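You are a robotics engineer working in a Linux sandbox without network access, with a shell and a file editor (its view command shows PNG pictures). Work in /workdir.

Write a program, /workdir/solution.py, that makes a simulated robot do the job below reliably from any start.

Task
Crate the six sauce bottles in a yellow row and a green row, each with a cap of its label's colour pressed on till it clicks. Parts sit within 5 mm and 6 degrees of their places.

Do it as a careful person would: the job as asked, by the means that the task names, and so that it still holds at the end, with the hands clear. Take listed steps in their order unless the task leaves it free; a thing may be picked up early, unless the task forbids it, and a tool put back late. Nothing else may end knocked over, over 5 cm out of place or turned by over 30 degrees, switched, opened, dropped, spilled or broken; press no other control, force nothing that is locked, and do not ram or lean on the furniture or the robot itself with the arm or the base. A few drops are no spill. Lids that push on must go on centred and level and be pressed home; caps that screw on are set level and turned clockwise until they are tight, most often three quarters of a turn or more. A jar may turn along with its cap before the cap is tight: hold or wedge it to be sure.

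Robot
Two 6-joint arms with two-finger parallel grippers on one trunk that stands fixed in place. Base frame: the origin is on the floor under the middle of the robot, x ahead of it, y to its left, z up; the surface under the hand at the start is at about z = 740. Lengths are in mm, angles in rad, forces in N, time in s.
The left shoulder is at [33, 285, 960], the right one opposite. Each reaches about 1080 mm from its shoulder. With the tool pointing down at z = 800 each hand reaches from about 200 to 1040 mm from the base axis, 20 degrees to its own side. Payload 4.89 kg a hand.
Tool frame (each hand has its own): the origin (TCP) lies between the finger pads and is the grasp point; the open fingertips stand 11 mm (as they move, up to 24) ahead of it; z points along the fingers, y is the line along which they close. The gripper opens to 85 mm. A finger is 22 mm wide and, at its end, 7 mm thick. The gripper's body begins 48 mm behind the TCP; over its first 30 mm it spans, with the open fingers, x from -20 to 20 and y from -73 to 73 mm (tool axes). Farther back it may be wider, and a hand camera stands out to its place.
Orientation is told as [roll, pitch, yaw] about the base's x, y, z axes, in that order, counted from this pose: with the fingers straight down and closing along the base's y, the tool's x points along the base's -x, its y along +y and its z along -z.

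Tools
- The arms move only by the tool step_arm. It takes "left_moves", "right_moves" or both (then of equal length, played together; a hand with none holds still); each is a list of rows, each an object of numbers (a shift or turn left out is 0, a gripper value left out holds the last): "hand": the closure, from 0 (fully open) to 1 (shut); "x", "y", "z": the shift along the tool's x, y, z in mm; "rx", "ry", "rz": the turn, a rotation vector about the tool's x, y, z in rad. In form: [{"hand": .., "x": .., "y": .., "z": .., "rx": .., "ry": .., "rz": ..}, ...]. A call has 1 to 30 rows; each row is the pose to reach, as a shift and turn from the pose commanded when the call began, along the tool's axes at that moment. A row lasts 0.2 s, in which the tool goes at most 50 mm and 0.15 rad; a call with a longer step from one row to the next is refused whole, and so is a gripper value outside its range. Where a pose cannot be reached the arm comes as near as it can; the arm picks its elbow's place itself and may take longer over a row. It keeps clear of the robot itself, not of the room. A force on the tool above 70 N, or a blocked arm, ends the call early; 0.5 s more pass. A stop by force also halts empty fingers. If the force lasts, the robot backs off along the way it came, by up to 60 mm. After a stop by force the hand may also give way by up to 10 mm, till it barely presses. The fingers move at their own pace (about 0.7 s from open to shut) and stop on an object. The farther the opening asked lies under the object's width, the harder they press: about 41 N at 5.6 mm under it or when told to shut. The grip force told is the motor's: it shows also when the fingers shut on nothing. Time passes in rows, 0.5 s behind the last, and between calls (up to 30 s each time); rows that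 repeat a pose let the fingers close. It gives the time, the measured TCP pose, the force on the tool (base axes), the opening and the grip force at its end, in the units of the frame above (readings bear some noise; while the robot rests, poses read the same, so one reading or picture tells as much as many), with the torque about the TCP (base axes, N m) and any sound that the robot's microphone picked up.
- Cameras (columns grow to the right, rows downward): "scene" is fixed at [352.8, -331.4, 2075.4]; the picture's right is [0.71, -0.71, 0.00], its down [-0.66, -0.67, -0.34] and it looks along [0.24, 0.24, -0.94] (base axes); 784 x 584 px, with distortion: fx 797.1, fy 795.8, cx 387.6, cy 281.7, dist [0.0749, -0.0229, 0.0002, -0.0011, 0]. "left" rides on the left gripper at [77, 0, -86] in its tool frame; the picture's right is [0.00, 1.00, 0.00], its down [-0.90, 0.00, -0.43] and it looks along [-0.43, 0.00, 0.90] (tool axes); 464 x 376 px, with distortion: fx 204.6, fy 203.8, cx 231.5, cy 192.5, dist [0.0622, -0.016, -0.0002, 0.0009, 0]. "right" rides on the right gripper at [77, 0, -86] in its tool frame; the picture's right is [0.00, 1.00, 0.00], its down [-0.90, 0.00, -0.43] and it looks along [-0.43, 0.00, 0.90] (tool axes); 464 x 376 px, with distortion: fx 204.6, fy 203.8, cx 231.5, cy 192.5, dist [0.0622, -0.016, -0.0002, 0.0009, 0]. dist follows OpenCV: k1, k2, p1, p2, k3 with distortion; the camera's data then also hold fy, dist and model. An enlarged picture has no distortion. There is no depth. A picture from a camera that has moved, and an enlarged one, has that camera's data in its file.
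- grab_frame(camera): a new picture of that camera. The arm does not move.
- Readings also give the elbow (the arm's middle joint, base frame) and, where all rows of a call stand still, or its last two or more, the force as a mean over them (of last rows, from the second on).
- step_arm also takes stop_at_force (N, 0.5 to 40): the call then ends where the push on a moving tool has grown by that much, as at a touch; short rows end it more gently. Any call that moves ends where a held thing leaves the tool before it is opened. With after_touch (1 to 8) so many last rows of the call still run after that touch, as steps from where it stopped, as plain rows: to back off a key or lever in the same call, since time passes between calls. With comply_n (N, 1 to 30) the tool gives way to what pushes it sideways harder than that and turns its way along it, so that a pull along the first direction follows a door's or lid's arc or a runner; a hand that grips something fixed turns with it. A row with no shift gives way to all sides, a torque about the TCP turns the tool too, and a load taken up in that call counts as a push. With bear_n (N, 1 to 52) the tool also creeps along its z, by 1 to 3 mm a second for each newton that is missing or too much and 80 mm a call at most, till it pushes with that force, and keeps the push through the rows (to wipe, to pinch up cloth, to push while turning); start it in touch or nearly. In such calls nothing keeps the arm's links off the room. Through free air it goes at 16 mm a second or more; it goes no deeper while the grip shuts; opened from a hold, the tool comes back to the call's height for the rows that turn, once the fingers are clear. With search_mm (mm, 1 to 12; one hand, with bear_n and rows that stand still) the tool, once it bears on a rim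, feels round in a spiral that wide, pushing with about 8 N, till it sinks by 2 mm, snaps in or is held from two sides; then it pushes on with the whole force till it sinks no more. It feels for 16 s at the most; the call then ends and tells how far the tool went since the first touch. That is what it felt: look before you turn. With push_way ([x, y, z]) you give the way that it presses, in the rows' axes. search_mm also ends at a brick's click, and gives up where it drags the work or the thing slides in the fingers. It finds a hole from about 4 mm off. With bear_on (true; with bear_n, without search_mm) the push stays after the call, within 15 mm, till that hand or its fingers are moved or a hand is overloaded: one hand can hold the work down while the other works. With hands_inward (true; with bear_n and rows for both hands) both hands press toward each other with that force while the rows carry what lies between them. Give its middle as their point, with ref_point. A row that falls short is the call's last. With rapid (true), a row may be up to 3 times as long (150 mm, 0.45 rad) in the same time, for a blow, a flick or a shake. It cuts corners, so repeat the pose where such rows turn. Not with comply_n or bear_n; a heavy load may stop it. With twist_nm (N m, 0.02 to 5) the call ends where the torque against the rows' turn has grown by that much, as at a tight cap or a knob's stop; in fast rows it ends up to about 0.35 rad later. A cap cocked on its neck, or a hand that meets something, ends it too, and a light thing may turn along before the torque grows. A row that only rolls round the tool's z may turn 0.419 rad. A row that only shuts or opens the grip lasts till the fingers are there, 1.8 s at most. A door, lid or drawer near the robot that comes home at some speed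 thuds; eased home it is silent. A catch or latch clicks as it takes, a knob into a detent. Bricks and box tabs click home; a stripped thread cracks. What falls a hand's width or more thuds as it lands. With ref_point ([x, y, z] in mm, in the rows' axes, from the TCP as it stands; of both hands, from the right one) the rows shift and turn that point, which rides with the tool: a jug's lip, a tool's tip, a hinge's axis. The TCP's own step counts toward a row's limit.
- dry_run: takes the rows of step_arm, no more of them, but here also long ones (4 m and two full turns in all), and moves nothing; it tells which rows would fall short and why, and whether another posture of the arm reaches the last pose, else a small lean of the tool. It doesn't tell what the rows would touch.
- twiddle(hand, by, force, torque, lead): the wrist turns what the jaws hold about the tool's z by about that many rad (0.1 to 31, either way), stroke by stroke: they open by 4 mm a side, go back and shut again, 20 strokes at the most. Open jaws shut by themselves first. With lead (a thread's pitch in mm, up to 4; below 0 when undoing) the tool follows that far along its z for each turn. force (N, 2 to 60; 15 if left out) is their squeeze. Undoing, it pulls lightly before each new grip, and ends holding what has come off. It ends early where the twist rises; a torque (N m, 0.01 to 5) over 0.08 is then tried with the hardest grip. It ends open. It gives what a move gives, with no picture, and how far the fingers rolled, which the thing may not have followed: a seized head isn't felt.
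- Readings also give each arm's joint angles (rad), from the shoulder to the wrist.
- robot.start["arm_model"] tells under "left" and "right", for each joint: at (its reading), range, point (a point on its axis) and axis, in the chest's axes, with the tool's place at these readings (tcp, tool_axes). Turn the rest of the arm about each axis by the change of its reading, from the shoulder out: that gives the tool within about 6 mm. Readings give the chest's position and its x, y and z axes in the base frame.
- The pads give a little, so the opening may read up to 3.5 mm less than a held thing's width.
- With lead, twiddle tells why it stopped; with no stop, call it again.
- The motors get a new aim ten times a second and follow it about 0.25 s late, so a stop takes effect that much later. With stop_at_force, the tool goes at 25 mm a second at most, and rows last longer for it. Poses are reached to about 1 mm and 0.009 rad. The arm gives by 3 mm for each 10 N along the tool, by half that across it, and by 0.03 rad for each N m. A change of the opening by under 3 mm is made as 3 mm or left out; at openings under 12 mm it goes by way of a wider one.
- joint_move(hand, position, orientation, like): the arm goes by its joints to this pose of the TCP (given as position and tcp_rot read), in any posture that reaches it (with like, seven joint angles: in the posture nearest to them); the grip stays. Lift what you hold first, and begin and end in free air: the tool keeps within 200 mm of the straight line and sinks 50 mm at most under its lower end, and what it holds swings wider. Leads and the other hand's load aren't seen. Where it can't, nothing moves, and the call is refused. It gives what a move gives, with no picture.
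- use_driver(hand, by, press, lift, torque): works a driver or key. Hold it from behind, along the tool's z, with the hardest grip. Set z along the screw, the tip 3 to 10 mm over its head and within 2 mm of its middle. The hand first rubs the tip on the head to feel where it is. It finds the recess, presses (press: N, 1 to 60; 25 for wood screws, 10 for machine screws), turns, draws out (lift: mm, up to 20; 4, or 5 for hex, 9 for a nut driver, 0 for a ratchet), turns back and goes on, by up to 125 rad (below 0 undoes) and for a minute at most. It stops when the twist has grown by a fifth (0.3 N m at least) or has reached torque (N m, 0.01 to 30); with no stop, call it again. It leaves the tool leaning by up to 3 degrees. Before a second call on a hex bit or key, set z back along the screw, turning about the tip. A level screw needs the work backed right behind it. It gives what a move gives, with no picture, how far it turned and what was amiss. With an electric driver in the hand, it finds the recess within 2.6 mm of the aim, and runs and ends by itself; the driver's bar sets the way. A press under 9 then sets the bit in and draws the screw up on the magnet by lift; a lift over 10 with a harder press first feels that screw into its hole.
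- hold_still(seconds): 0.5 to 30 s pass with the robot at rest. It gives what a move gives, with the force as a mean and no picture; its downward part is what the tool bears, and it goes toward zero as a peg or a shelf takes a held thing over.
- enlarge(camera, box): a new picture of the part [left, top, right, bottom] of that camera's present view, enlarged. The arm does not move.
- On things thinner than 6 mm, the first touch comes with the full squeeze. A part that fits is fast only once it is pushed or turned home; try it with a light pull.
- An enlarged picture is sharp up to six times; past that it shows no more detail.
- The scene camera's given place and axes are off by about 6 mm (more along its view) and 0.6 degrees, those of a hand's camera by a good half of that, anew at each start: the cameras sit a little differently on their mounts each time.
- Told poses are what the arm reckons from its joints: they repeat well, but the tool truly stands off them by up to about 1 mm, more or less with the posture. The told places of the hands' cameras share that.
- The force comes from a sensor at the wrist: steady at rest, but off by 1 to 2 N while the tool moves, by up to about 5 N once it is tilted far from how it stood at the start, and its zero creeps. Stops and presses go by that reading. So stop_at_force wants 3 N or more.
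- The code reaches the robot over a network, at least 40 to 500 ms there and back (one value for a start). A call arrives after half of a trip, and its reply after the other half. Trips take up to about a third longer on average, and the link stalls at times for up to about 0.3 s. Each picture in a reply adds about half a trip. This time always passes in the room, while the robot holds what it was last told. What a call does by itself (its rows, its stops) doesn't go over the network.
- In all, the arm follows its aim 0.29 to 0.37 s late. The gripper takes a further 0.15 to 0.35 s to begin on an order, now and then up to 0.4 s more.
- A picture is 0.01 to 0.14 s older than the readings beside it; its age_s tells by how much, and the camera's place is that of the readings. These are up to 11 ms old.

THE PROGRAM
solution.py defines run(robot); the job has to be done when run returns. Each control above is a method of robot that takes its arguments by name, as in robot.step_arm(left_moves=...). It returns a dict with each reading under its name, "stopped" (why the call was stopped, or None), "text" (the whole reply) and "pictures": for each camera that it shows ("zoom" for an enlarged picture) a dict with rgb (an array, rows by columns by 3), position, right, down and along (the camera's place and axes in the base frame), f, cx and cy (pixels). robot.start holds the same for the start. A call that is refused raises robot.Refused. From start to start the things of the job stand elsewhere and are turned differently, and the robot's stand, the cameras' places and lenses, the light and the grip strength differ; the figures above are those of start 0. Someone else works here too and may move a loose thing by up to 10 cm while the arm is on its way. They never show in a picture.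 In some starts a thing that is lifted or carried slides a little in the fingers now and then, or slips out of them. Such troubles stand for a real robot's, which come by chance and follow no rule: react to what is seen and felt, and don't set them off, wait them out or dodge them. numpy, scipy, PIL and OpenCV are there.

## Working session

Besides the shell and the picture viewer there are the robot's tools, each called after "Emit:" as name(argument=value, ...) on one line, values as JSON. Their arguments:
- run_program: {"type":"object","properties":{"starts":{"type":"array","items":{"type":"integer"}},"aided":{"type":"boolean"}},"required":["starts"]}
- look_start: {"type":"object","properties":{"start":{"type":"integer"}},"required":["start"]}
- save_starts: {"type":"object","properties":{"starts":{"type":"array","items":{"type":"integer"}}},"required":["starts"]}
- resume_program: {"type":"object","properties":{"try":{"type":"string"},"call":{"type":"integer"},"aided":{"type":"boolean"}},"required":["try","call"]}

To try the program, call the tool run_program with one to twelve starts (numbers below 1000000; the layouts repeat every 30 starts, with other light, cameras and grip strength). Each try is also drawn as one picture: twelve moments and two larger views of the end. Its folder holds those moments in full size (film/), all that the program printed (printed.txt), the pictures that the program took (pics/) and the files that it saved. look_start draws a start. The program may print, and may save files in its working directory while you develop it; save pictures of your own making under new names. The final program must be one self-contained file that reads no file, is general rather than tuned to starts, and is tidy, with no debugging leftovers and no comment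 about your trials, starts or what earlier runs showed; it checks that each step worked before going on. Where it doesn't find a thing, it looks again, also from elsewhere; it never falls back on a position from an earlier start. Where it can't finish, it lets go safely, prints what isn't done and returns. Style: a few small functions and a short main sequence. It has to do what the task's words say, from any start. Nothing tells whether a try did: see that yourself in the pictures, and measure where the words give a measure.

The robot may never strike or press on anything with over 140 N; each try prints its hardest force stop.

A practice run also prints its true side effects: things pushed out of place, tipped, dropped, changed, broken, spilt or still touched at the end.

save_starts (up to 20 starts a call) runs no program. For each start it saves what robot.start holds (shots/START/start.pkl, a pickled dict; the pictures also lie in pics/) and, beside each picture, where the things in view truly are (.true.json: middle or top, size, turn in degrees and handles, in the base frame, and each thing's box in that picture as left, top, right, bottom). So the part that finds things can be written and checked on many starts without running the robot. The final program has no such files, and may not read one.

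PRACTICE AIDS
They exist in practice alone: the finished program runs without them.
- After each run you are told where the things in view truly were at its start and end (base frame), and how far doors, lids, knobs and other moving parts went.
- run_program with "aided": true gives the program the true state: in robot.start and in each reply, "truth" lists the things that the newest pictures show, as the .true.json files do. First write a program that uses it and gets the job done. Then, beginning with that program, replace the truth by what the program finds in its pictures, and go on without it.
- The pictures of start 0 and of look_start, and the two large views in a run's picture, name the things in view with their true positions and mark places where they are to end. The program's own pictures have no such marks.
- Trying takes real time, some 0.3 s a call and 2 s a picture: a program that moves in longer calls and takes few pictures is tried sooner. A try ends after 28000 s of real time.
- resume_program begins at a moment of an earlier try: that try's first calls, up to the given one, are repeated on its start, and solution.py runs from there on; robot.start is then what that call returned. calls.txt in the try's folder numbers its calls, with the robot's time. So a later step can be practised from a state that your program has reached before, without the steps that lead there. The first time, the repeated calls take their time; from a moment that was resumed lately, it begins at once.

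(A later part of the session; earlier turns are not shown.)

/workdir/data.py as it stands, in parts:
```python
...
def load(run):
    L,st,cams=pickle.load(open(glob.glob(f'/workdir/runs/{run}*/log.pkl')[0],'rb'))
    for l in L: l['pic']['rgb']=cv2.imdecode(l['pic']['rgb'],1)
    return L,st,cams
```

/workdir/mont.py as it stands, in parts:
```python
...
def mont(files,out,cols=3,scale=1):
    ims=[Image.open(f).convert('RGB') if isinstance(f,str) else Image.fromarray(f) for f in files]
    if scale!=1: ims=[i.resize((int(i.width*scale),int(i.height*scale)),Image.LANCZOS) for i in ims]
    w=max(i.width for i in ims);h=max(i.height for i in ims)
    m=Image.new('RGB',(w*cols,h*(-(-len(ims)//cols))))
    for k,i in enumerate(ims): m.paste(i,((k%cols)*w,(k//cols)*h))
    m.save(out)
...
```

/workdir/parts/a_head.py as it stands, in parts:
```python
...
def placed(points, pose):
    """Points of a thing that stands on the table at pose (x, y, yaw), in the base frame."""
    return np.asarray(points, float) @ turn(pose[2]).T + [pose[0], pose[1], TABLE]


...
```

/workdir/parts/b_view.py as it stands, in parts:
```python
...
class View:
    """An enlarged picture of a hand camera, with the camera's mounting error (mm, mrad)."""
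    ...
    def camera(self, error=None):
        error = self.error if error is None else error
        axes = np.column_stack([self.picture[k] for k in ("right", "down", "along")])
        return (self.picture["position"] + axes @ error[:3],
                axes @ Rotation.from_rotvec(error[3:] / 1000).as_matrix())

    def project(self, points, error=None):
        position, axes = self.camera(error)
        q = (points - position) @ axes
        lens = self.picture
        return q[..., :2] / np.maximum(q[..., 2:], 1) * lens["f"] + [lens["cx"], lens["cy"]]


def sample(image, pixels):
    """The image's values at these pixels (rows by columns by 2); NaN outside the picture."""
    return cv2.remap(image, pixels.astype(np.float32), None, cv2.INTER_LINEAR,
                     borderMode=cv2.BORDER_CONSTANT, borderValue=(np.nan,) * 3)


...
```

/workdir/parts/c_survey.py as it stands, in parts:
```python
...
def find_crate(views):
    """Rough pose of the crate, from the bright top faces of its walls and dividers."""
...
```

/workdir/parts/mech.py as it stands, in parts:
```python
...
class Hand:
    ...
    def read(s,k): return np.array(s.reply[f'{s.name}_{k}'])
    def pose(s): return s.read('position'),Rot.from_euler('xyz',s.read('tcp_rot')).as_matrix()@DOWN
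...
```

```bash
cd /workdir && cat parts/mech.py && cat data.py ev_survey.py mont.py truth.py
```

```text
import itertools, pickle, time
import numpy as np
from scipy.spatial.transform import Rotation as Rot
TABLE=740.; UP=np.array([0,0,1.]); DOWN=np.diag([-1.,1,-1])
def ori(yaw,lean=0): return Rot.from_euler('ZY',[yaw,-lean]).as_matrix()@DOWN
def turn(a): return Rot.from_euler('z',a).as_matrix()
def project(c,P):
    q=(np.asarray(P,float)-c['position'])@np.c_[c['right'],c['down'],c['along']]
    return q[...,:2]/q[...,2:]*c['f']+[c['cx'],c['cy']]
LOG=[]
class Hand:
    def __init__(s,robot,name):
        s.robot,s.name,s.side=robot,name,1 if name=='left' else -1
        s.reply=robot.start; s.base=np.array([60,420*s.side,960.]); c=robot.start['pictures'][name]; p,R=s.pose()
        s.mount=R.T@(c['position']-p),R.T@np.c_[c['right'],c['down'],c['along']]; s.lens={k:c[k] for k in('f','cx','cy')}
    def read(s,k): return np.array(s.reply[f'{s.name}_{k}'])
    def pose(s): return s.read('position'),Rot.from_euler('xyz',s.read('tcp_rot')).as_matrix()@DOWN
    def step(s,rows,**kw):
        s.reply=s.robot.step_arm(**{s.name+'_moves':rows},**kw)
        extra={k:v for k,v in s.reply.items() if not k.startswith(('left','right','chest','stopped')) and k not in('text','truth','pictures','stopped','time_s')}
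        print('   ',s.name,s.reply['time_s'],s.read('position'),s.read('tcp_rot'),'F',s.read('ft_force'),'M',s.read('moment'),'o',s.read('opening'),s.read('finger_force'),(s.reply['stopped'] or '').replace('the force on the tool changed by as much as was asked; the commanded pose now lies on the row\'s line, as far along as the tool got',''),extra)
        return s.reply['stopped']
    def rows(s,goal,yaw,lean):
        p,R=s.pose(); yaw0=np.arctan2(-R[0,1],R[1,1]); lean0=np.arcsin(R[:2,2]@[np.cos(yaw0),np.sin(yaw0)])
        goal=np.array(goal,float); far=max(p,goal,key=lambda q:q[0]); via=np.array([min(p[0],goal[0]),far[1],(p[2]+goal[2])/2])
        for n in range(1,200):
            t=(1-np.cos(np.linspace(0,np.pi,n+1)))[:,None]/2
            P=(1-t)**2*p+2*t*(1-t)*via+t*t*goal; A=(1-t)*[yaw0,lean0]+t*[yaw,lean]
            if np.linalg.norm(np.diff(P,axis=0),axis=1).max()<47 and np.linalg.norm(np.diff(A,axis=0),axis=1).max()<.135: break
        return [dict(zip(('x','y','z','rx','ry','rz'),map(float,np.r_[(q-p)@R,Rot.from_matrix(R.T@ori(*a)).as_rotvec()]))) for q,a in zip(P[1:],A[1:])]
    def go(s,goal,yaw,lean=0,opening=None):
        while True:
            rows=s.rows(goal,yaw,lean); part=rows if len(rows)<=30 else rows[:20]
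            if opening is not None: part[0]['hand']=1-opening/85
            st=s.step(part)
            if st or part is rows: return st
    def shift(s,d,pace=45,**kw):
        d=np.array(d,float)@s.pose()[1]; n=int(np.linalg.norm(d)/pace*1.57)+1
        return s.step([dict(zip('xyz',map(float,d*(1-np.cos(np.pi*i/n))/2))) for i in range(1,n+1)],**kw)
    def grip(s,opening): return s.step([{'hand':1-opening/85}])
    def look(s,P,tag,**meta):
        if len(P)!=4 or np.ndim(P)!=1:
            p,R=s.pose(); A=R@s.mount[1]; uv=project(dict(s.lens,position=p+R@s.mount[0],right=A[:,0],down=A[:,1],along=A[:,2]),P)
            P=np.r_[np.maximum(uv.min(0),0),np.minimum(uv.max(0),[463,375])]
        r=s.robot.enlarge(camera=s.name,box=[int(b) for b in P]); T=r['truth']
        LOG.append(dict(hand=s.name,pic=r['pictures']['zoom'],pose=s.pose(),opening=s.read('opening'),tag=tag,truth=T,**meta)); return T
    def azimuth(s,p): return np.arctan2(*(p-s.base)[1::-1])
    def wrist(s,p,R):
        w=p-242*R[:,2]-s.base; az=np.arctan2(w[1],w[0])+s.side*np.arcsin(138/max(np.hypot(*w[:2]),139))
        out=np.array([np.cos(az),np.sin(az),0]); a=np.cross(R[:,2],np.cross(UP,out)); w=w-100*a/np.linalg.norm(a)
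        return w+s.base,np.hypot(w@out,w[2])
BALLS=np.array([(0,k*y,z,r) for k in(1,-1) for y,z,r in[(30,8,12),(37,-14,15),(44,-36,19),(48,-60,22)]]+[(0,0,-75,36),(0,0,-110,40),(0,0,-150,42),(0,0,-195,45),(0,0,-242,55),(83,0,-99,26),(55,0,-115,15),(-42,0,-125,20)],float)
def clearance(hand,p,R,things,crate,leaf):
    C=np.r_[p+BALLS[:,:3]@R.T,[hand.wrist(p,R)[0]]]-TABLE*UP; r=np.r_[BALLS[:,3],60]
    gaps=[np.linalg.norm(np.maximum(np.abs((C-[*crate[:2],0])@turn(crate[2]))-[116.5,69.5,82],0),axis=1)]
    for t in things:
        d=np.linalg.norm(C[:,:2]-t['xy'],axis=1)
        gaps.append(np.min([np.hypot(np.maximum(d-a,0),np.maximum(C[:,2]-h,0)) for a,h in([(28.5,125),(23,145),(18,192)] if t['kind']=='bottle' else[(18,16)])],axis=0))
    if leaf is not None:
        q=(C-[*leaf[:2],0])@turn(leaf[2]); gaps.append(np.max([-(q[:,0]*.892-q[:,2]*.451),np.abs(q[:,1])-210,q[:,2]-265],axis=0))
    return (np.min(gaps,axis=0)-r).min()
AHEAD={'bottle':8,'cap':15}; GRIP_Z={'bottle':174,'cap':11}; CARRY={'bottle':1125,'cap':1015}
def tcp(kind,xy,foot,R): return np.r_[xy,foot+GRIP_Z[kind]]-AHEAD[kind]*R[:,2]
def best_yaw(hand,kind,xy,foot,lean,others,crate,leaf):
    best=(-1e3,0,-99)
    for d in np.radians(np.arange(-135,136,15)):
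        yaw=hand.azimuth(np.r_[xy,0])+d; R=ori(yaw,lean); p=tcp(kind,xy,foot,R)
        if abs(yaw)>2.9 or hand.wrist(np.r_[p[:2],CARRY[kind]],R)[1]>795: continue
        g=clearance(hand,p,R,others,crate,leaf); best=max(best,(min(g,20)-3*abs(d),yaw,g))
    return best
def plan(hands,t,xy,foot,things,crate,leaf):
    others=[o for o in things if o is not t and np.linalg.norm(o['xy']-xy)>20]; out=[]
    for h in hands:
        for lean in np.radians([0,8,16,24,32]):
            a=best_yaw(h,t['kind'],t['xy'],TABLE,lean,others,crate,leaf); b=best_yaw(h,t['kind'],xy,foot,lean,others,crate,leaf)
            out.append((a[0]+b[0]-15*lean+h.side*t['xy'][1]/100,h,lean,a[1],b[1],a[2],b[2]))
    return max(out,key=lambda o:o[0])
def box(xy,z0,z1,r): return np.array([[xy[0]+x,xy[1]+y,z] for x in(-r,r) for y in(-r,r) for z in(z0,z1)])
def run(robot):
    try: main(robot)
    finally:
        print('.\n'*1+' '*3000)
        import cv2
        for l in LOG: l['pic']=dict(l['pic'],rgb=cv2.imencode('.png',l['pic']['rgb'])[1])
        pickle.dump((LOG,{k:v for k,v in robot.start.items() if k!='pictures'},{h:{k:v for k,v in c.items() if k!='rgb'} for h,c in robot.start['pictures'].items()}),open('log.pkl','wb'))
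def main(robot):
    hands=[Hand(robot,'left'),Hand(robot,'right')]; L,R=hands; seen={}
    for x,ln,yl,yr in[(510,0,310,-110),(690,.17,310,-110),(690,.17,110,-310),(510,0,110,-310)]:
        rows=[h.rows([x,y,1175],0,ln) for h,y in zip(hands,(yl,yr))]; n=max(map(len,rows)); rows=[r+r[-1:]*(n-len(r)) for r in rows]
        L.reply=R.reply=robot.step_arm(left_moves=rows[0],right_moves=rows[1])
        for h in hands:
            for b in([0,0,270,220],[194,0,464,220]):
                for t in h.look(b,'survey'): seen[t['name'],tuple(np.round(np.array(t['centre'])/10))]=t
    things=[];leaf=None
    for t in seen.values():
        if 'crate' in t['name']: crate=np.r_[t['centre'][:2],np.radians(t['yaw'])]
        elif 'leaf' in t['name']: a=np.radians(t['yaw']+90); leaf=np.r_[t['centre'][:2]-96.5*np.array([np.cos(a),np.sin(a)]),a]
        elif all(np.linalg.norm(o['xy']-t['centre'][:2])>10 for o in things): things.append(dict(kind='cap' if 'cap' in t['name'] else 'bottle',colour=t['name'].split()[0],xy=np.array(t['centre'][:2]),done=False))
    print(len(things),crate,leaf)
    def near(T,t,xy): return min([o for o in T if ('cap' if t['kind']=='cap' else 'sauce') in o['name'] and t['colour'] in o['name']],key=lambda o:np.linalg.norm(xy-o['centre'][:2]),default=None)
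    cbox=lambda:np.array([[x,y,z] for x in(-125,125) for y in(-80,80) for z in(800,822)])@turn(crate[2]).T+[*crate[:2],0]
    active=[None]
    def use(h):
        for o in hands:
            if o is not h and active[0] is not h: o.go([400,400*o.side,1150],0)
        active[0]=h
    for h in hands:
        use(h)
        for d in(-1.2,0,1.2):
            yaw=h.azimuth(np.r_[crate[:2],0])+d; h.go([crate[0]-15*np.cos(yaw),crate[1]-15*np.sin(yaw),1000],yaw); h.look(cbox(),'crate')
    back=1 if turn(crate[2])[0,1]>0 else -1
    for colour,row in(('green',back),('yellow',-back)):
        cells=sorted([crate[:2]+turn(crate[2])[:2,:2]@[u,32.75*row] for u in(-65.5,0,65.5)],key=lambda c:-c[0]); mouths=[]
        for kind in('bottle','cap'):
            for k,cell in enumerate(cells):
                foot=TABLE+8 if kind=='bottle' else TABLE+178
                P=[(plan(hands,t,cell,foot,things,crate,leaf),t) for t in things if t['kind']==kind and t['colour']==colour and not t['done']]
                (sc,h,lean,ya,yb,ga,gb),t=max(P,key=lambda o:o[0][0]); print(colour,kind,t['xy'],'->',cell.round(1),h.name,'lean %.2f yaws %.2f %.2f gaps %.0f %.0f'%(lean,ya,yb,ga,gb))
                if min(ga,gb)<0: print('SKIP'); continue
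                use(h); Ra,Rb=ori(ya,lean),ori(yb,lean)
                for attempt in range(3):
                    p=tcp(kind,t['xy'],TABLE,Ra); h.go([*p[:2],1010],ya,lean,50); T=h.look(box(t['xy'],740,920 if kind=='bottle' else 756,70),'high',thing=dict(t))
                    h.shift(p+45*UP-h.pose()[0]); T=h.look(box(t['xy'],*((750,920) if kind=='bottle' else(740,756)),32),'low',thing=dict(t))
                    o=near(T,t,t['xy'])
                    if o is not None and np.linalg.norm(t['xy']-o['centre'][:2])<3: break
                    print('MOVED',t,o); h.shift((1010-h.pose()[0][2])*UP); T=robot.grab_frame(camera='scene')['truth']+robot.grab_frame(camera=h.name)['truth']
                    T=[o for o in T if all(np.linalg.norm(q['xy']-o['centre'][:2])>8 for q in things if q is not t)]; t['xy']=np.array(near(T,t,t['xy'])['centre'][:2]); print('NOW',t)
                h.shift(p-h.pose()[0],pace=15,stop_at_force=8); h.grip(0); q,Q=h.pose(); held=(np.r_[t['xy'],TABLE]-q)@Q; held[1]=0
                h.shift(30*UP); b=h.pose()[0]+h.pose()[1]@held; T=h.look(box(b,b[2],b[2]+(190 if kind=='bottle' else 16),28),'lifted',thing=dict(t)); o=near(T,t,b[:2]); print('  lifted',b.round(1),o and (o['centre'],o['tilt'],o['foot_top_z'])); h.shift((CARRY[kind]-h.pose()[0][2])*UP)
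                p=np.r_[cell,TABLE+90 if kind=='bottle' else TABLE+188+50]-Rb@held
                h.go([*p[:2],CARRY[kind]],yb,lean)
                if kind=='bottle': h.look(cbox(),'carry',thing=dict(t))
                h.shift(p-h.pose()[0]); q,Q=h.pose(); b=q+Q@held
                if kind=='bottle':
                    T=h.look(cbox(),'hovercrate',thing=dict(t)); T=h.look(box(b,b[2],b[2]+190,30),'held',thing=dict(t)); o=near(T,t,b[:2]); print('  held',b.round(1),o and (o['centre'],o['tilt'],o['foot_top_z']))
                    for o in T:
                        if 'crate' in o['name'] and np.linalg.norm(crate[:2]-o['centre'][:2])>3: print('CRATE MOVED',crate,o); return
                    o=near(T,t,b[:2])
                    if o and np.linalg.norm(b[:2]-o['centre'][:2])>2.5: print('SLID',b,o); b[:2]=o['centre'][:2]
                    if h.read('opening')<20: print('LOST'); robot.grab_frame(camera='scene'); return
                    h.shift([*(cell-b[:2]),0]); h.shift([0,0,-90],stop_at_force=7); h.grip(50); h.shift(45*UP)
                    T=h.look(box(cell,880,928,35),'placed',thing=dict(t)); o=near(T,t,cell); print('  placed',cell.round(1),o['centre'],o['tilt'],o['foot_top_z']); mouths.append(o)
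                else:
                    h.look(box(b,b[2],b[2]+16,24),'heldcap',thing=dict(t)); T=h.look(box(cell,890,930,28),'mouth',thing=dict(t)); o=near(T,t,b[:2]); print('  held',b.round(1),o and (o['centre'],o['tilt'],o['foot_top_z']))
                    if h.read('opening')<20: print('LOST'); robot.grab_frame(camera='scene'); return
                    if o and np.linalg.norm(b[:2]-o['centre'][:2])>2.5: print('SLID',b,o); b[:2]=o['centre'][:2]
                    m=near(T,dict(t,kind='bottle'),cell); print('  mouth',m['centre'],m['foot_top_z'])
                    h.shift([*(m['centre'][:2]-b[:2]),0]); h.shift([0,0,-70],stop_at_force=5); print('  cap foot',(h.pose()[0]+h.pose()[1]@held).round(1))
                    for f in(14,20,28,40):
                        if 'heard' in h.reply: break
                        h.shift([0,0,-20],pace=3,stop_at_force=f); print('  cap foot',f,h.reply.get('heard'),(h.pose()[0]+h.pose()[1]@held).round(1))
                    h.grip(50); h.shift(55*UP)
                    T=h.look(box(cell,900,940,35),'capped',thing=dict(t)); o=near(T,t,cell); print('  placed',cell.round(1),o['centre'],o['tilt'],o['foot_top_z'])
                t['xy'],t['done']=cell,True
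                h.shift((1010-h.pose()[0][2])*UP)
import pickle,cv2,glob,numpy as np
def load(run):
    L,st,cams=pickle.load(open(glob.glob(f'/workdir/runs/{run}*/log.pkl')[0],'rb'))
    for l in L: l['pic']['rgb']=cv2.imdecode(l['pic']['rgb'],1)
    return L,st,cams
import sys,time,glob
from data import *
from mont import mont
for p in('a_head','b_view','c_survey'): exec(open(f'parts/{p}.py').read())
ims=[]
for run in sys.argv[1:]:
  for d in sorted(glob.glob(f'runs/{run}*')):
    L,st,c=load(d[5:]); S=[l for l in L if l['tag']=='survey'][:16]; V=[View(l['pic'],np.zeros(6)) for l in S]
    T={(t['name'],tuple(t['centre'])):t for l in S for t in l['truth']}.values(); t0=time.time(); out=d[5:]+' ';E=[]
    for kind,fn,nm in(('cap',cap_evidence,'cap'),('bottle',bottle_evidence,'sauce')):
        for col in('green','yellow'):
            e=fn(V,col); E.append(e); P=peaks(e,5,0,50); tr=np.array([t['centre'][:2] for t in T if nm in t['name'] and col in t['name']]); e=cv2.GaussianBlur(e,(0,0),1)
            sc=[(np.linalg.norm(tr-p,axis=1).min(),e[int((p[0]-180)/3),int((p[1]+660)/3)]) for p in P]
            good=[s for s in sc if s[0]<20]; bad=[s[1] for s in sc if s[0]>=20]
            out+='| %s%s n%d e%2.0f %.2f/%.2f '%(col[0],kind[0],len(good),max(g[0] for g in good),min(g[1] for g in good),max(bad,default=0))
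    s,p=find_crate(V); cr=[t for t in T if 'crate' in t['name']][0]; out+='| cr %.2f %s %d'%(s,(p[:2]-cr['centre'][:2]).round(),(np.degrees(p[2])-cr['yaw']+90)%180-90)
    s,p=find_leaflet(V); lf=[t for l in L for t in l['truth'] if 'leaf' in t['name']][0]; a=np.radians(lf['yaw']+90)
    out+='| lf %.2f %s %d'%(s,(p[:2]-lf['centre'][:2]+96.5*np.array([np.cos(a),np.sin(a)])).round(),np.degrees(p[2]-a))
    print(out,'%.1fs'%(time.time()-t0))
    ims+=[(np.clip(np.dstack([E[1],np.maximum(E[0],E[1]),0*E[0]])+np.dstack([E[3],0*E[0],E[2]]),0,1)[::-1,::-1]*255).astype(np.uint8)]
mont(ims[:12],'v/a.png',4)
import sys
from PIL import Image
def mont(files,out,cols=3,scale=1):
    ims=[Image.open(f).convert('RGB') if isinstance(f,str) else Image.fromarray(f) for f in files]
    if scale!=1: ims=[i.resize((int(i.width*scale),int(i.height*scale)),Image.LANCZOS) for i in ims]
    w=max(i.width for i in ims);h=max(i.height for i in ims)
    m=Image.new('RGB',(w*cols,h*(-(-len(ims)//cols))))
    for k,i in enumerate(ims): m.paste(i,((k%cols)*w,(k//cols)*h))
    m.save(out)
if __name__=='__main__': mont(sys.argv[4:],sys.argv[1],int(sys.argv[2]),float(sys.argv[3]))
import pickle,json,numpy as np
def load(s):
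    st=pickle.load(open(f'/workdir/shots/{s}/start.pkl','rb'))
    T={}
    for c in ['scene','left','right']:
        for t in json.load(open(f'/workdir/shots/{s}/pics/000_{c}.true.json'))['things']:
            T[(t['name'],tuple(t['centre']))]=t
    return st,list(T.values())
```

```bash
cd /workdir && cat fitcrate.py
```

```text
import pickle,cv2,sys,numpy as np
from base import *
from scipy.optimize import least_squares
from scipy.ndimage import map_coordinates
from mont import mont
names='ui uo w zi vi vo zs L d t zd uc vc zc'.split()
g0=np.array([96,106,63,82,63,69,74,105,32.5,2,55,116.5,43,76.]);np.set_printoptions(suppress=True)
def segs(g):
    ui,uo,w,zi,vi,vo,zs,L,d,t,zd,uc,vc,zc=g
    S=[]
    for s in(1,-1):
        S+=[[(s*ui,-55,zi),(s*ui,55,zi)],[(s*uo,-55,zi),(s*uo,55,zi)],[(-90,s*vi,zs),(90,s*vi,zs)],[(-90,s*vo,zs),(90,s*vo,zs)],[(s*uc,-35,zc),(s*uc,35,zc)],
            [(-85,s*t,zd),(85,s*t,zd)],[(s*d+t,-52,zd),(s*d+t,52,zd)],[(s*d-t,-52,zd),(s*d-t,52,zd)]]
    return np.array(S,float)
POL=np.repeat([[a*s for a in (-1,1,1,-1,1,-1,1*s,-1*s)] for s in (1,-1)],16); CH=np.repeat([0,1,0,1,1,0,0,0]*2,16)
def pts(g):
    S=segs(g); f=np.linspace(0,1,16)[None,:,None]
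    P=S[:,:1]*(1-f)+S[:,1:]*f; D=(S[:,1:]-S[:,:1])+0*f
    return P.reshape(-1,3),(D/np.linalg.norm(D,axis=2,keepdims=True)).reshape(-1,3)
def corr(c,e):
    A=np.c_[c['right'],c['down'],c['along']]; B=A@Rot.from_rotvec(e[3:]/1000).as_matrix()
    return dict(c,position=c['position']+A@e[:3],right=B[:,0],down=B[:,1],along=B[:,2])
V=[];x0=[]
for k,run in enumerate(['006_start0','006_start1']):
    o,T=pickle.load(open(f'runs/{run}/shots.pkl','rb')); cr=[t for t in T if 'crate' in t['name']][0]
    x0+=[*cr['centre'][:2],cr['yaw']]+[0]*12
    for s in o:
        if s['tag']=='cratezoom': V.append((k,s['cam']=='left',s['pic'],cv2.GaussianBlur(np.log(s['pic']['rgb'].astype(np.float32)+15),(0,0),.8)))
x=np.r_[x0,g0]
def proj(x,v,off=0,O=None):
    k,l,c,_=v; q=x[15*k:15*k+15]; P,D=pts(x[30:])
    return project(corr(c,q[3+6*l:9+6*l]),(P+(D if O is None else O)*off)@Rot.from_euler('z',q[2],degrees=True).as_matrix().T+[q[0],q[1],740])
for it,(rng,free) in enumerate([(12,0),(10,0),(8,0),(8,0),(6,1),(5,1),(4,1),(4,1),(3,1),(3,1),(2.5,1),(2.5,1)]):
    obs=[]
    for v in V:
        a=proj(x,v);t=proj(x,v,1)-a;n=t[:,::-1]*[1,-1]/np.linalg.norm(t,axis=1,keepdims=True)
        s=np.arange(-rng-.5,rng+.51,.25);Q=a[:,None]+n[:,None]*s[None,:,None]
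        I=np.stack([map_coordinates(v[3][...,ch],[Q[...,1],Q[...,0]],order=1,mode='nearest') for ch in range(3)],-1)
        P,D=pts(x[30:]);O=np.cross(D,[0,0,1])*POL[:,None]
        sg=np.sign(((proj(x,v,1,O)-a)*n).sum(1));dI=(I[:,4:]-I[:,:-4])*-sg[:,None,None]
        G=np.maximum(np.where(CH[:,None],(dI[...,0]-dI[...,2])*1.5,dI.mean(2)),0)*np.exp(-(s[2:-2]/rng)**2/2);j=G.argmax(1)
        obs.append((a+n*s[2:-2][j][:,None],n,np.minimum(G.max(1)/.1,1)*(j>0)*(j<G.shape[1]-1)))
    def res(y): return np.concatenate([((proj(y,v)-o[0])*o[1]).sum(1)*o[2] for v,o in zip(V,obs)]+[(y[30:]-g0)*(.05 if free else 10),[(y[33]-82)*30,(y[41]-116.5)*.1],(y[:30]-x0)*np.tile([1,1,1]+[.2]*12,2)])
    x=least_squares(res,x,loss='cauchy',f_scale=rng/5).x
print(np.round(x[:30].reshape(2,15),1));print(dict(zip(names,np.round(x[30:],1).tolist())),np.median(np.abs(res(x))))
ims=[]
for v in V[1::3]:
    im=cv2.resize(v[2]['rgb'],None,fx=1.4,fy=1.4,interpolation=cv2.INTER_CUBIC)
    for p in (proj(x,v)+.5)*1.4-.5: cv2.circle(im,tuple(np.round(p*16).astype(int)),12,(0,80,255),-1,cv2.LINE_AA,4)
    ims.append(im)
mont(ims,'v/a.png',2)
```

```bash
cd /workdir && cat > show.py <<'E'
import sys
from data import *
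from mont import mont
# show.py out cols scale tag kind runs...
out,cols,scale,tag,kind,maxn=sys.argv[1:7]
ims=[]
for run in sys.argv[7:]:
    L,st,c=load(run)
    S=[l for l in L if l['tag'] in tag.split(',') and (kind=='-' or l.get('thing',{}).get('kind')==kind)]
    n=int(maxn); idx=np.linspace(0,len(S)-1,min(n,len(S))).round().astype(int)
    ims+=[S[i]['pic']['rgb'] for i in idx]
mont(ims,out,int(cols),float(scale))
E
python show.py v/a.png 4 0.8 survey - 16 008_start2; python show.py v/b.png 6 0.6 low bottle 4 008_start1 008_start2 008_start3/.. 008_start33 008_start4 008_start5 2>&1 | tail -1; ls runs/008_start3
```

```text
IndexError: list index out of range
calls.txt
film
film.png
log.pkl
pics
printed.txt
solution.py
```

View /workdir/v/a.png

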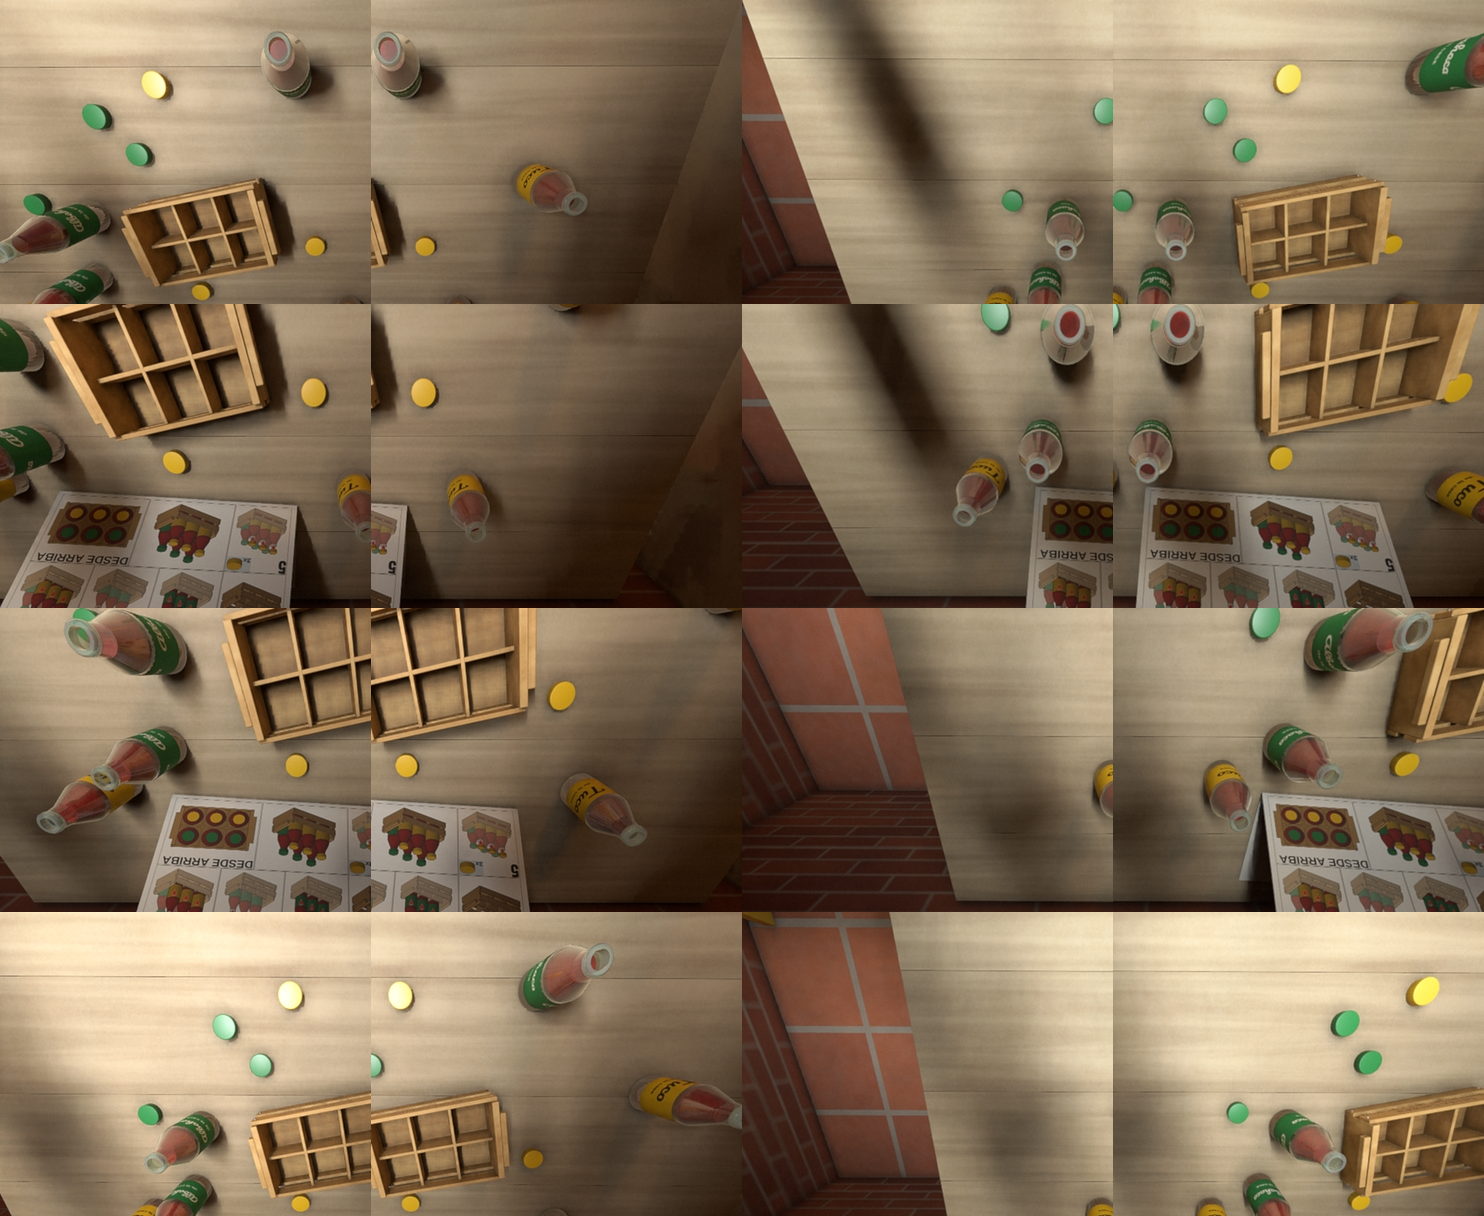

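```bash
cd /workdir && R="008_start1 008_start2 008_start33 008_start4 008_start5 007_start0"; python show.py v/b.png 6 0.55 low bottle 4 $R;  python show.py v/c.png 6 0.55 mouth cap 4 $R
```

```text
(no output)
```

View /workdir/v/b.png

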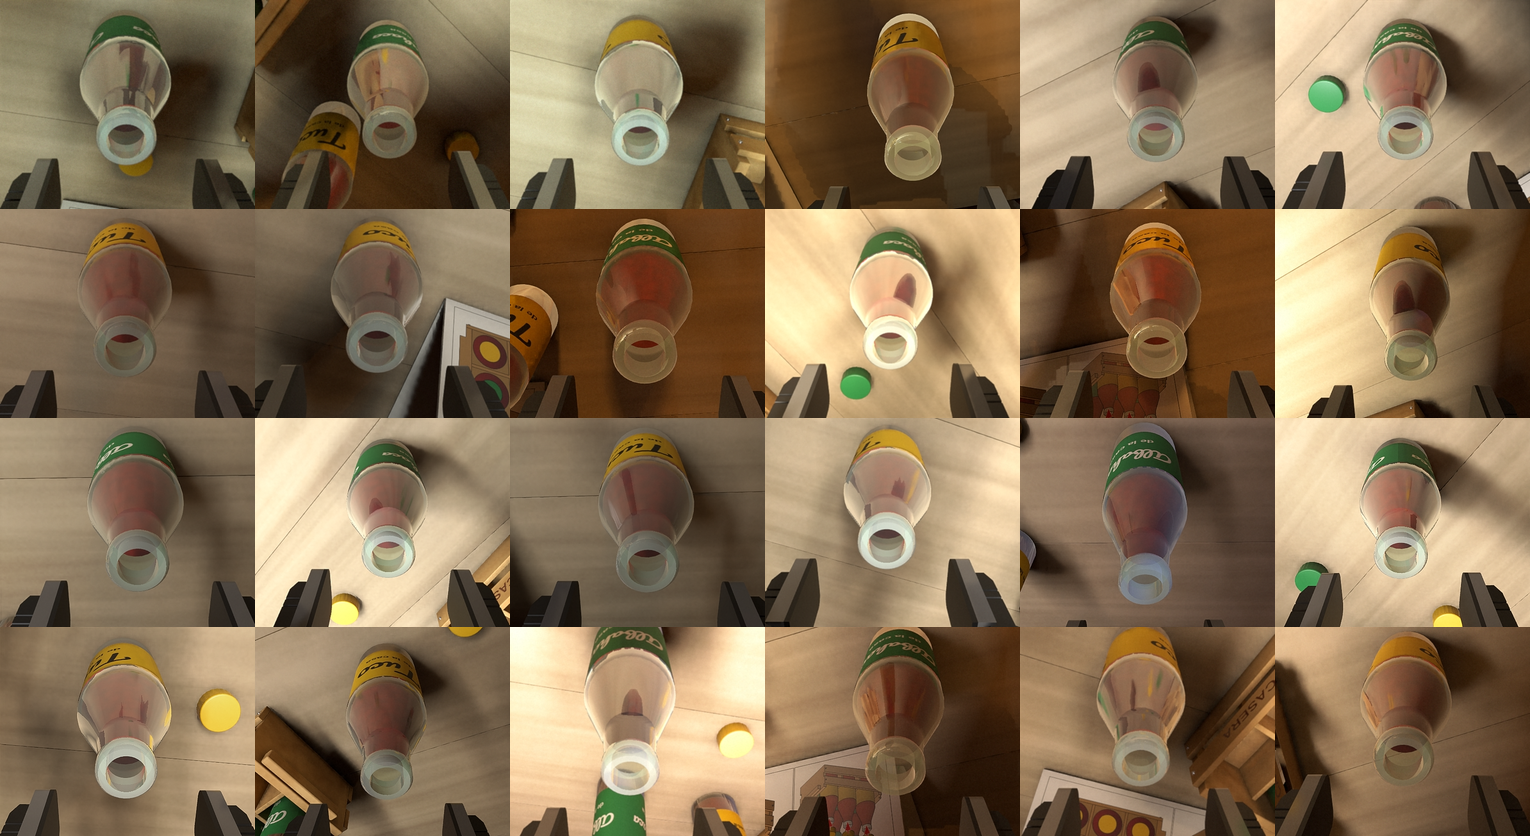

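View /workdir/v/c.png

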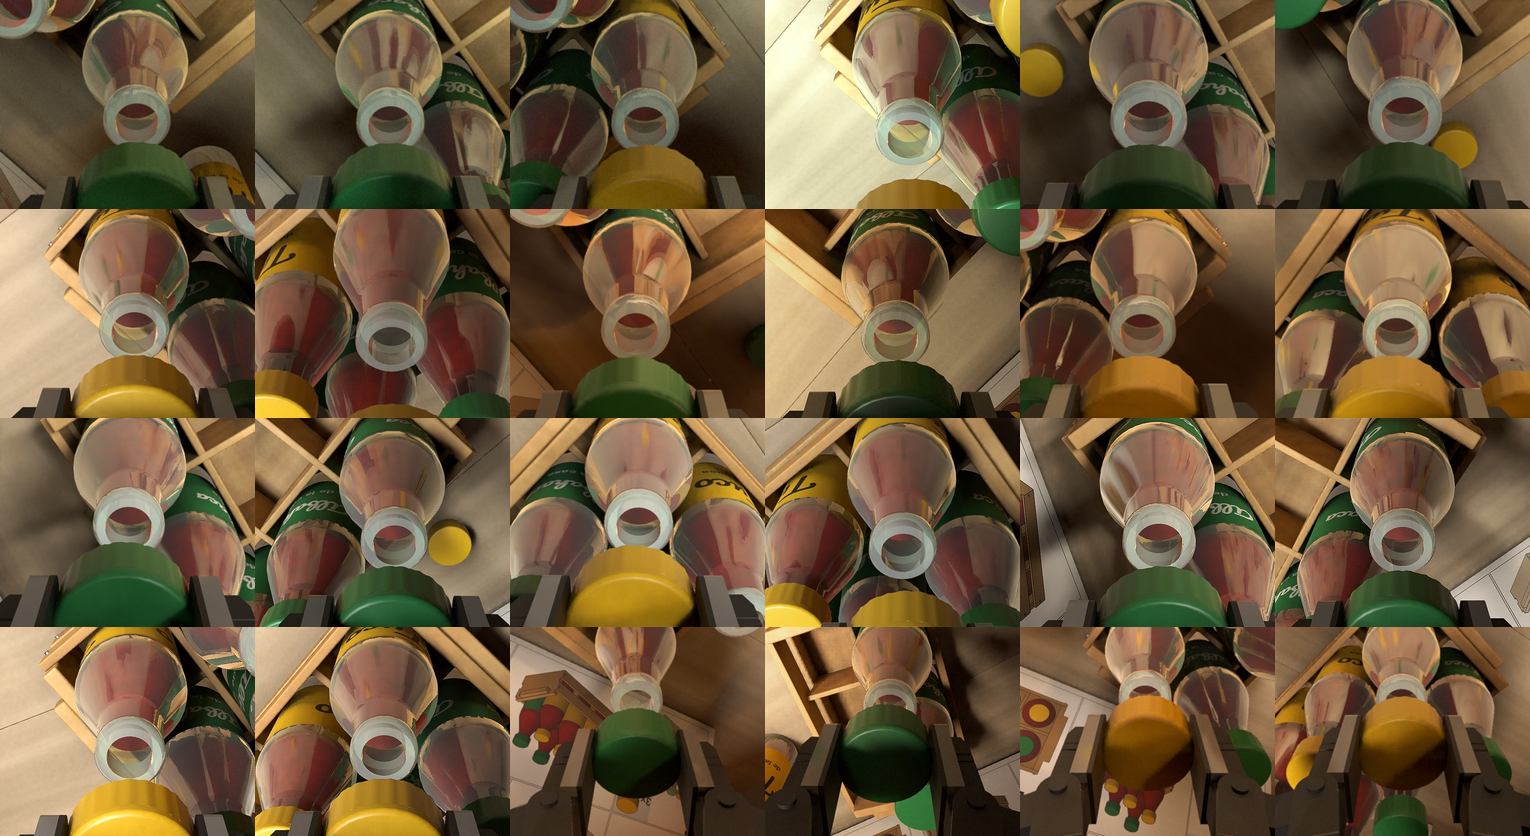

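```bash
cd /workdir && R="008_start1 008_start33 008_start4"; python show.py v/b.png 6 0.55 held bottle 2 $R;  python show.py v/c.png 6 0.55 hovercrate bottle 2 $R; python show.py v/d.png 6 0.55 heldcap cap 2 $R; python show.py v/e.png 6 0.55 capped cap 2 $R;python show.py v/f.png 6 0.55 low cap 2 $R; python mont.py v/a.png 1 1 v/b.png v/c.png v/d.png v/e.png v/f.png
```

```text
(no output)
```

View /workdir/v/a.png

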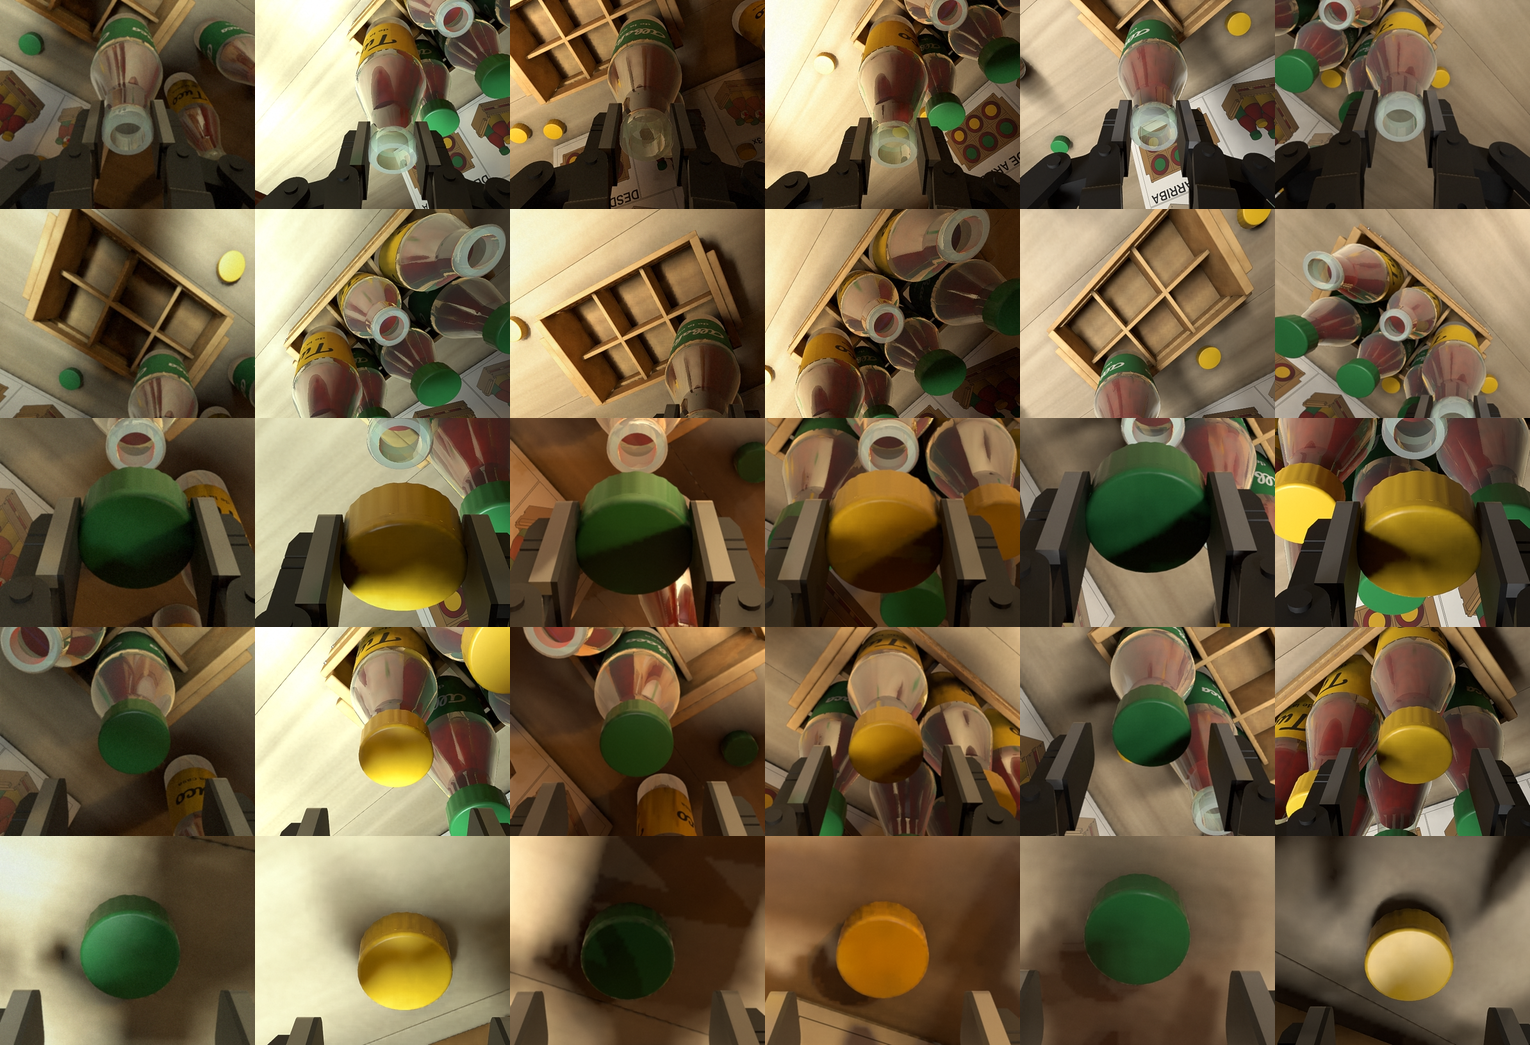

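```bash
cd /workdir && cat > parts/d_fit.py <<'E'


# ---------------------------------------------------------------- fitting outlines to pictures
# An outline is a list of short strokes (two points each) and, for each, the mix of colours
# that a picture has more of on the stroke's left than on its right.

def strokes(points, mix):
    points = np.asarray(points, float)
    return np.stack([points[:-1], points[1:]], axis=1), np.tile(mix, (len(points) - 1, 1))


def joined(outlines):
    return tuple(np.concatenate(part) for part in zip(*outlines))


def middles_and_normals(ends):
    along = ends[..., 1, :] - ends[..., 0, :]
    return ends.mean(axis=-2), along[..., ::-1] * [1, -1] / np.linalg.norm(along, axis=-1)[..., None]


def contrast(view, middles, normals, mixes, gap):
    """How much brighter or more coloured the picture is left of these pixels than right of them."""
    step = sample(view.log, middles + gap * normals) - sample(view.log, middles - gap * normals)
    return np.nan_to_num((step * mixes).sum(axis=-1))


def match(view, ends, mixes, gap=2.0):
    """For each placing of an outline (its strokes' ends in pixels), how well it shows: up to 1."""
    return np.tanh(contrast(view, *middles_and_normals(ends), mixes, gap) / 0.08).mean(axis=-1)


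def search(view, outline, reach, step):
    """The level shift, within reach, at which an outline shows best, and how well it does."""
    ends, mixes = outline
    ticks = np.arange(-reach, reach + step, step)
    shifts = np.array([(x, y, 0) for x in ticks for y in ticks])
    pixel = np.linalg.norm(ends.mean(axis=(0, 1)) - view.camera()[0]) / view.picture["f"]
    scores = match(view, view.project(ends + shifts[:, None, None]), mixes, max(0.7 * step / pixel, 1.5))
    return scores.max(), shifts[scores.argmax()]


def nearest_edges(view, ends, mixes, reach):
    """For each stroke: the strongest edge pixel across it, its normal and its weight."""
    middles, normals = middles_and_normals(ends)
    offsets = np.arange(-reach, reach + 0.1, 0.25)
    pixels = middles + offsets[:, None, None] * normals
    strength = contrast(view, pixels, normals, mixes, 0.8) * np.exp(-(offsets[:, None] / reach) ** 2 / 2)
    best = strength.argmax(axis=0)
    weights = np.clip(strength.max(axis=0) / 0.06, 0, 1) * (best > 0) * (best < len(offsets) - 1)
    return middles + offsets[best, None] * normals, normals, weights


def refine(model, values, spreads):
    """Adjusts values, which may be off by spreads, till the model's outlines lie on the edges.

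    The model gives (view, stroke ends in pixels, mixes) for each view. Returns (match, values).
    """
    start = np.array(values, float)
    for reach in (6, 4, 3, 2.5):
        edges = [nearest_edges(*seen, reach) for seen in model(values)]

        def misfit(trial):
            gaps = [((ends.mean(axis=1) - pixels) * normals).sum(axis=1) * weights
                    for (_, ends, _), (pixels, normals, weights) in zip(model(trial), edges)]
            return np.concatenate([*gaps, (trial - start) / spreads])

        values = least_squares(misfit, values, loss="soft_l1", f_scale=reach / 6, x_scale=spreads, xtol=1e-4).x
    return np.mean([match(view, ends[None], mixes) for view, ends, mixes in model(values)]), values


def crate_outline():
    """The top edges of the crate's walls, handles and dividers, in its own frame."""
    half = []
    for u, v, z, mix in [(96.5, 55, 82, -BRIGHT), (106.8, 55, 82, 1.5 * HUE["wood"]), (116.5, 35, 79, 1.5 * HUE["wood"]),
                         (35, 52, 60, BRIGHT), (30.5, 52, 60, -BRIGHT)]:
        half.append(strokes(np.linspace((u, -v, z), (u, v, z), 13), mix))
    for u, v, z, mix in [(90, 63.5, 73, -BRIGHT), (90, 70, 73, 1.5 * HUE["wood"]), (85, 2.2, 60, BRIGHT)]:
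        half.append(strokes(np.linspace((u, v, z), (-u, v, z), 19), mix))
    ends, mixes = joined(half)
    return joined([(ends, mixes), (ends * [-1, -1, 1], mixes)])


CRATE_ENDS, CRATE_MIXES = crate_outline()


def fit_crate(view, pose, reach):
    """How well the crate shows in one view, and its pose, sought round the one given."""
    trials = []
    for yaw in pose[2] + np.radians([-3, -1.5, 0, 1.5, 3]):
        score, shift = search(view, (placed(CRATE_ENDS, [*pose[:2], yaw]), CRATE_MIXES), reach, 2)
        trials.append((score, *(pose[:2] + shift[:2]), yaw))
    return refine(lambda p: [(view, view.project(placed(CRATE_ENDS, p)), CRATE_MIXES)], max(trials)[1:], [5, 5, 0.05])


def calibrate(views, pose):
    """Fits the crate's pose and the mounting error of a camera that saw it from several sides."""
    def model(values):
        return [(view, view.project(placed(CRATE_ENDS, values[:3]), values[3:]), CRATE_MIXES) for view in views]

    seen = [view.project(placed(CRATE_ENDS, fit_crate(view, pose, 16)[1])) for view in views]

    def misfit(values):
        return np.r_[np.ravel([ends for _, ends, _ in model(values)] - np.array(seen)) / 10, values[3:] / 4]

    rough = least_squares(misfit, np.r_[pose, np.zeros(6)], loss="soft_l1").x
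    return refine(model, rough, np.r_[5, 5, 0.05, np.full(6, 5)])
E
cat > ld.py <<'E'
import sys,time,glob,pickle,os
from data import *
from mont import mont
np.set_printoptions(suppress=True,linewidth=170)
for p in sorted(glob.glob('parts/[a-e]_*.py')): exec(open(p).read())
def runs(args): return [d[5:] for a in args for d in sorted(glob.glob(f'runs/{a}*')) if os.path.exists(d+'/log.pkl')]
def load(run):
    L,st,cams=pickle.load(open(f'/workdir/runs/{run}/log.pkl','rb'))
    for l in L: l['pic']['rgb']=cv2.imdecode(l['pic']['rgb'],1)
    return L,st,cams
def draw(view,ends,k=1.0,col=(0,80,255)):
    im=cv2.resize(view.picture['rgb'],None,fx=k,fy=k,interpolation=cv2.INTER_CUBIC)
    for p in (ends.mean(1)+.5)*k-.5:
        if np.abs(p).max()<3000: cv2.circle(im,tuple(int(v) for v in np.round(p*16)),16,col,-1,cv2.LINE_AA,4)
    return im
E
cat > ev_cal.py <<'E'
exec(open('ld.py').read())
cal={}
for run in runs(sys.argv[1:]):
    L,st,c=load(run); S=[l for l in L if l['tag']=='survey'][:16]
    s,p=find_crate([View(l['pic'],np.zeros(6)) for l in S])
    for h in('left','right'):
        C=[l for l in L if l['tag']=='crate' and l['hand']==h]; t0=time.time()
        cr=[t for l in C for t in l['truth'] if 'crate' in t['name']][0]
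        sc,x=calibrate([View(l['pic'],np.zeros(6)) for l in C],p); cal[run,h]=x
        print(run,h,'%.2f'%sc,(x[:2]-cr['centre'][:2]).round(1),round((np.degrees(x[2])-cr['yaw']+90)%180-90,1),x[3:].round(1),'%.1fs'%(time.time()-t0))
pickle.dump(cal,open('cal.pkl','wb'))
E
python ev_cal.py 007 008; python - <<'E'
exec(open('/workdir/ld.py').read())
L,_,_=load('008_start1'); print([l for l in L if l['tag']=='held'][0]['truth'][:3])
E
```

```text
007_start0 left 0.91 [ 1.1 -0.4] -0.1 [ 3.3  0.8  6.7  4.1 -2.7 -0.9] 0.3s
007_start0 right 0.90 [ 0.7 -0.9] 0.2 [-1.8  2.4  1.1 -7.3  0.6  0.5] 0.3s
008_start1 left 0.87 [-0.4  0.2] -0.0 [-4.8 -2.5  3.2  0.5 -3.8 -2.4] 0.3s
008_start1 right 0.92 [-1.2  0.8] -0.3 [-2.   0.7 -3.3  4.  -1.3 -0.3] 0.3s
008_start2 left 0.89 [-0.9 -0.1] 0.0 [-1.6  0.4  2.4  2.9 -3.  -0.7] 0.3s
008_start2 right 0.89 [-0.2  0.1] 0.0 [ -2.2  -0.5   6.  -10.7  11.5   0.2] 0.3s
008_start3 left 0.93 [-0.5 -2.1] -0.0 [-0.3 -1.   5.  -1.8  1.7  0.5] 0.3s
008_start3 right 0.93 [0.4 0.2] 0.6 [-0.2 -3.9 -2.3 -4.   2.9  1.5] 0.3s
008_start33 left 0.83 [-0.5 -0.9] -0.3 [-1.1 -1.6  1.2 -1.2 -1.1 -0.1] 0.3s
008_start33 right 0.89 [-0.3  0.6] -0.0 [ 3.3 -1.  -1.4 -5.3  0.7  1.3] 0.3s
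008_start4 left 0.90 [ 0.5 -0.1] -0.7 [-2.5 -1.1 -3.6 -2.  -0.9 -0.9] 0.3s
008_start4 right 0.90 [-0.8  1. ] -0.5 [ 1.1  5.8 -0.1  1.3  1.8 -0.4] 0.3s
008_start5 left 0.92 [-0.1  0.2] 0.4 [ 1.  -1.4 -4.6 -2.1  0.1  1.8] 0.3s
008_start5 right 0.93 [0.2 0.6] -0.2 [-1.9  1.1 -2.9  9.5  3.3  1.1] 0.3s
[{'name': 'bottle crate', 'centre': [657.0, -94.0, 781.0], 'size': [233.0, 139.0, 82.0], 'yaw': -90.0, 'tilt': 0, 'foot_top_z': [740.0, 822.0]}, {'name': 'yellow label sauce bottle', 'centre': [736.0, 117.0, 830.0], 'size': [57.0, 57.0, 180.0], 'yaw': 139.0, 'tilt': 0, 'foot_top_z': [740.0, 920.0]}, {'name': 'yellow label sauce bottle', 'centre': [540.0, -299.0, 830.0], 'size': [57.0, 57.0, 180.0], 'yaw': -160.0, 'tilt': 0, 'foot_top_z': [740.0, 920.0]}]
```

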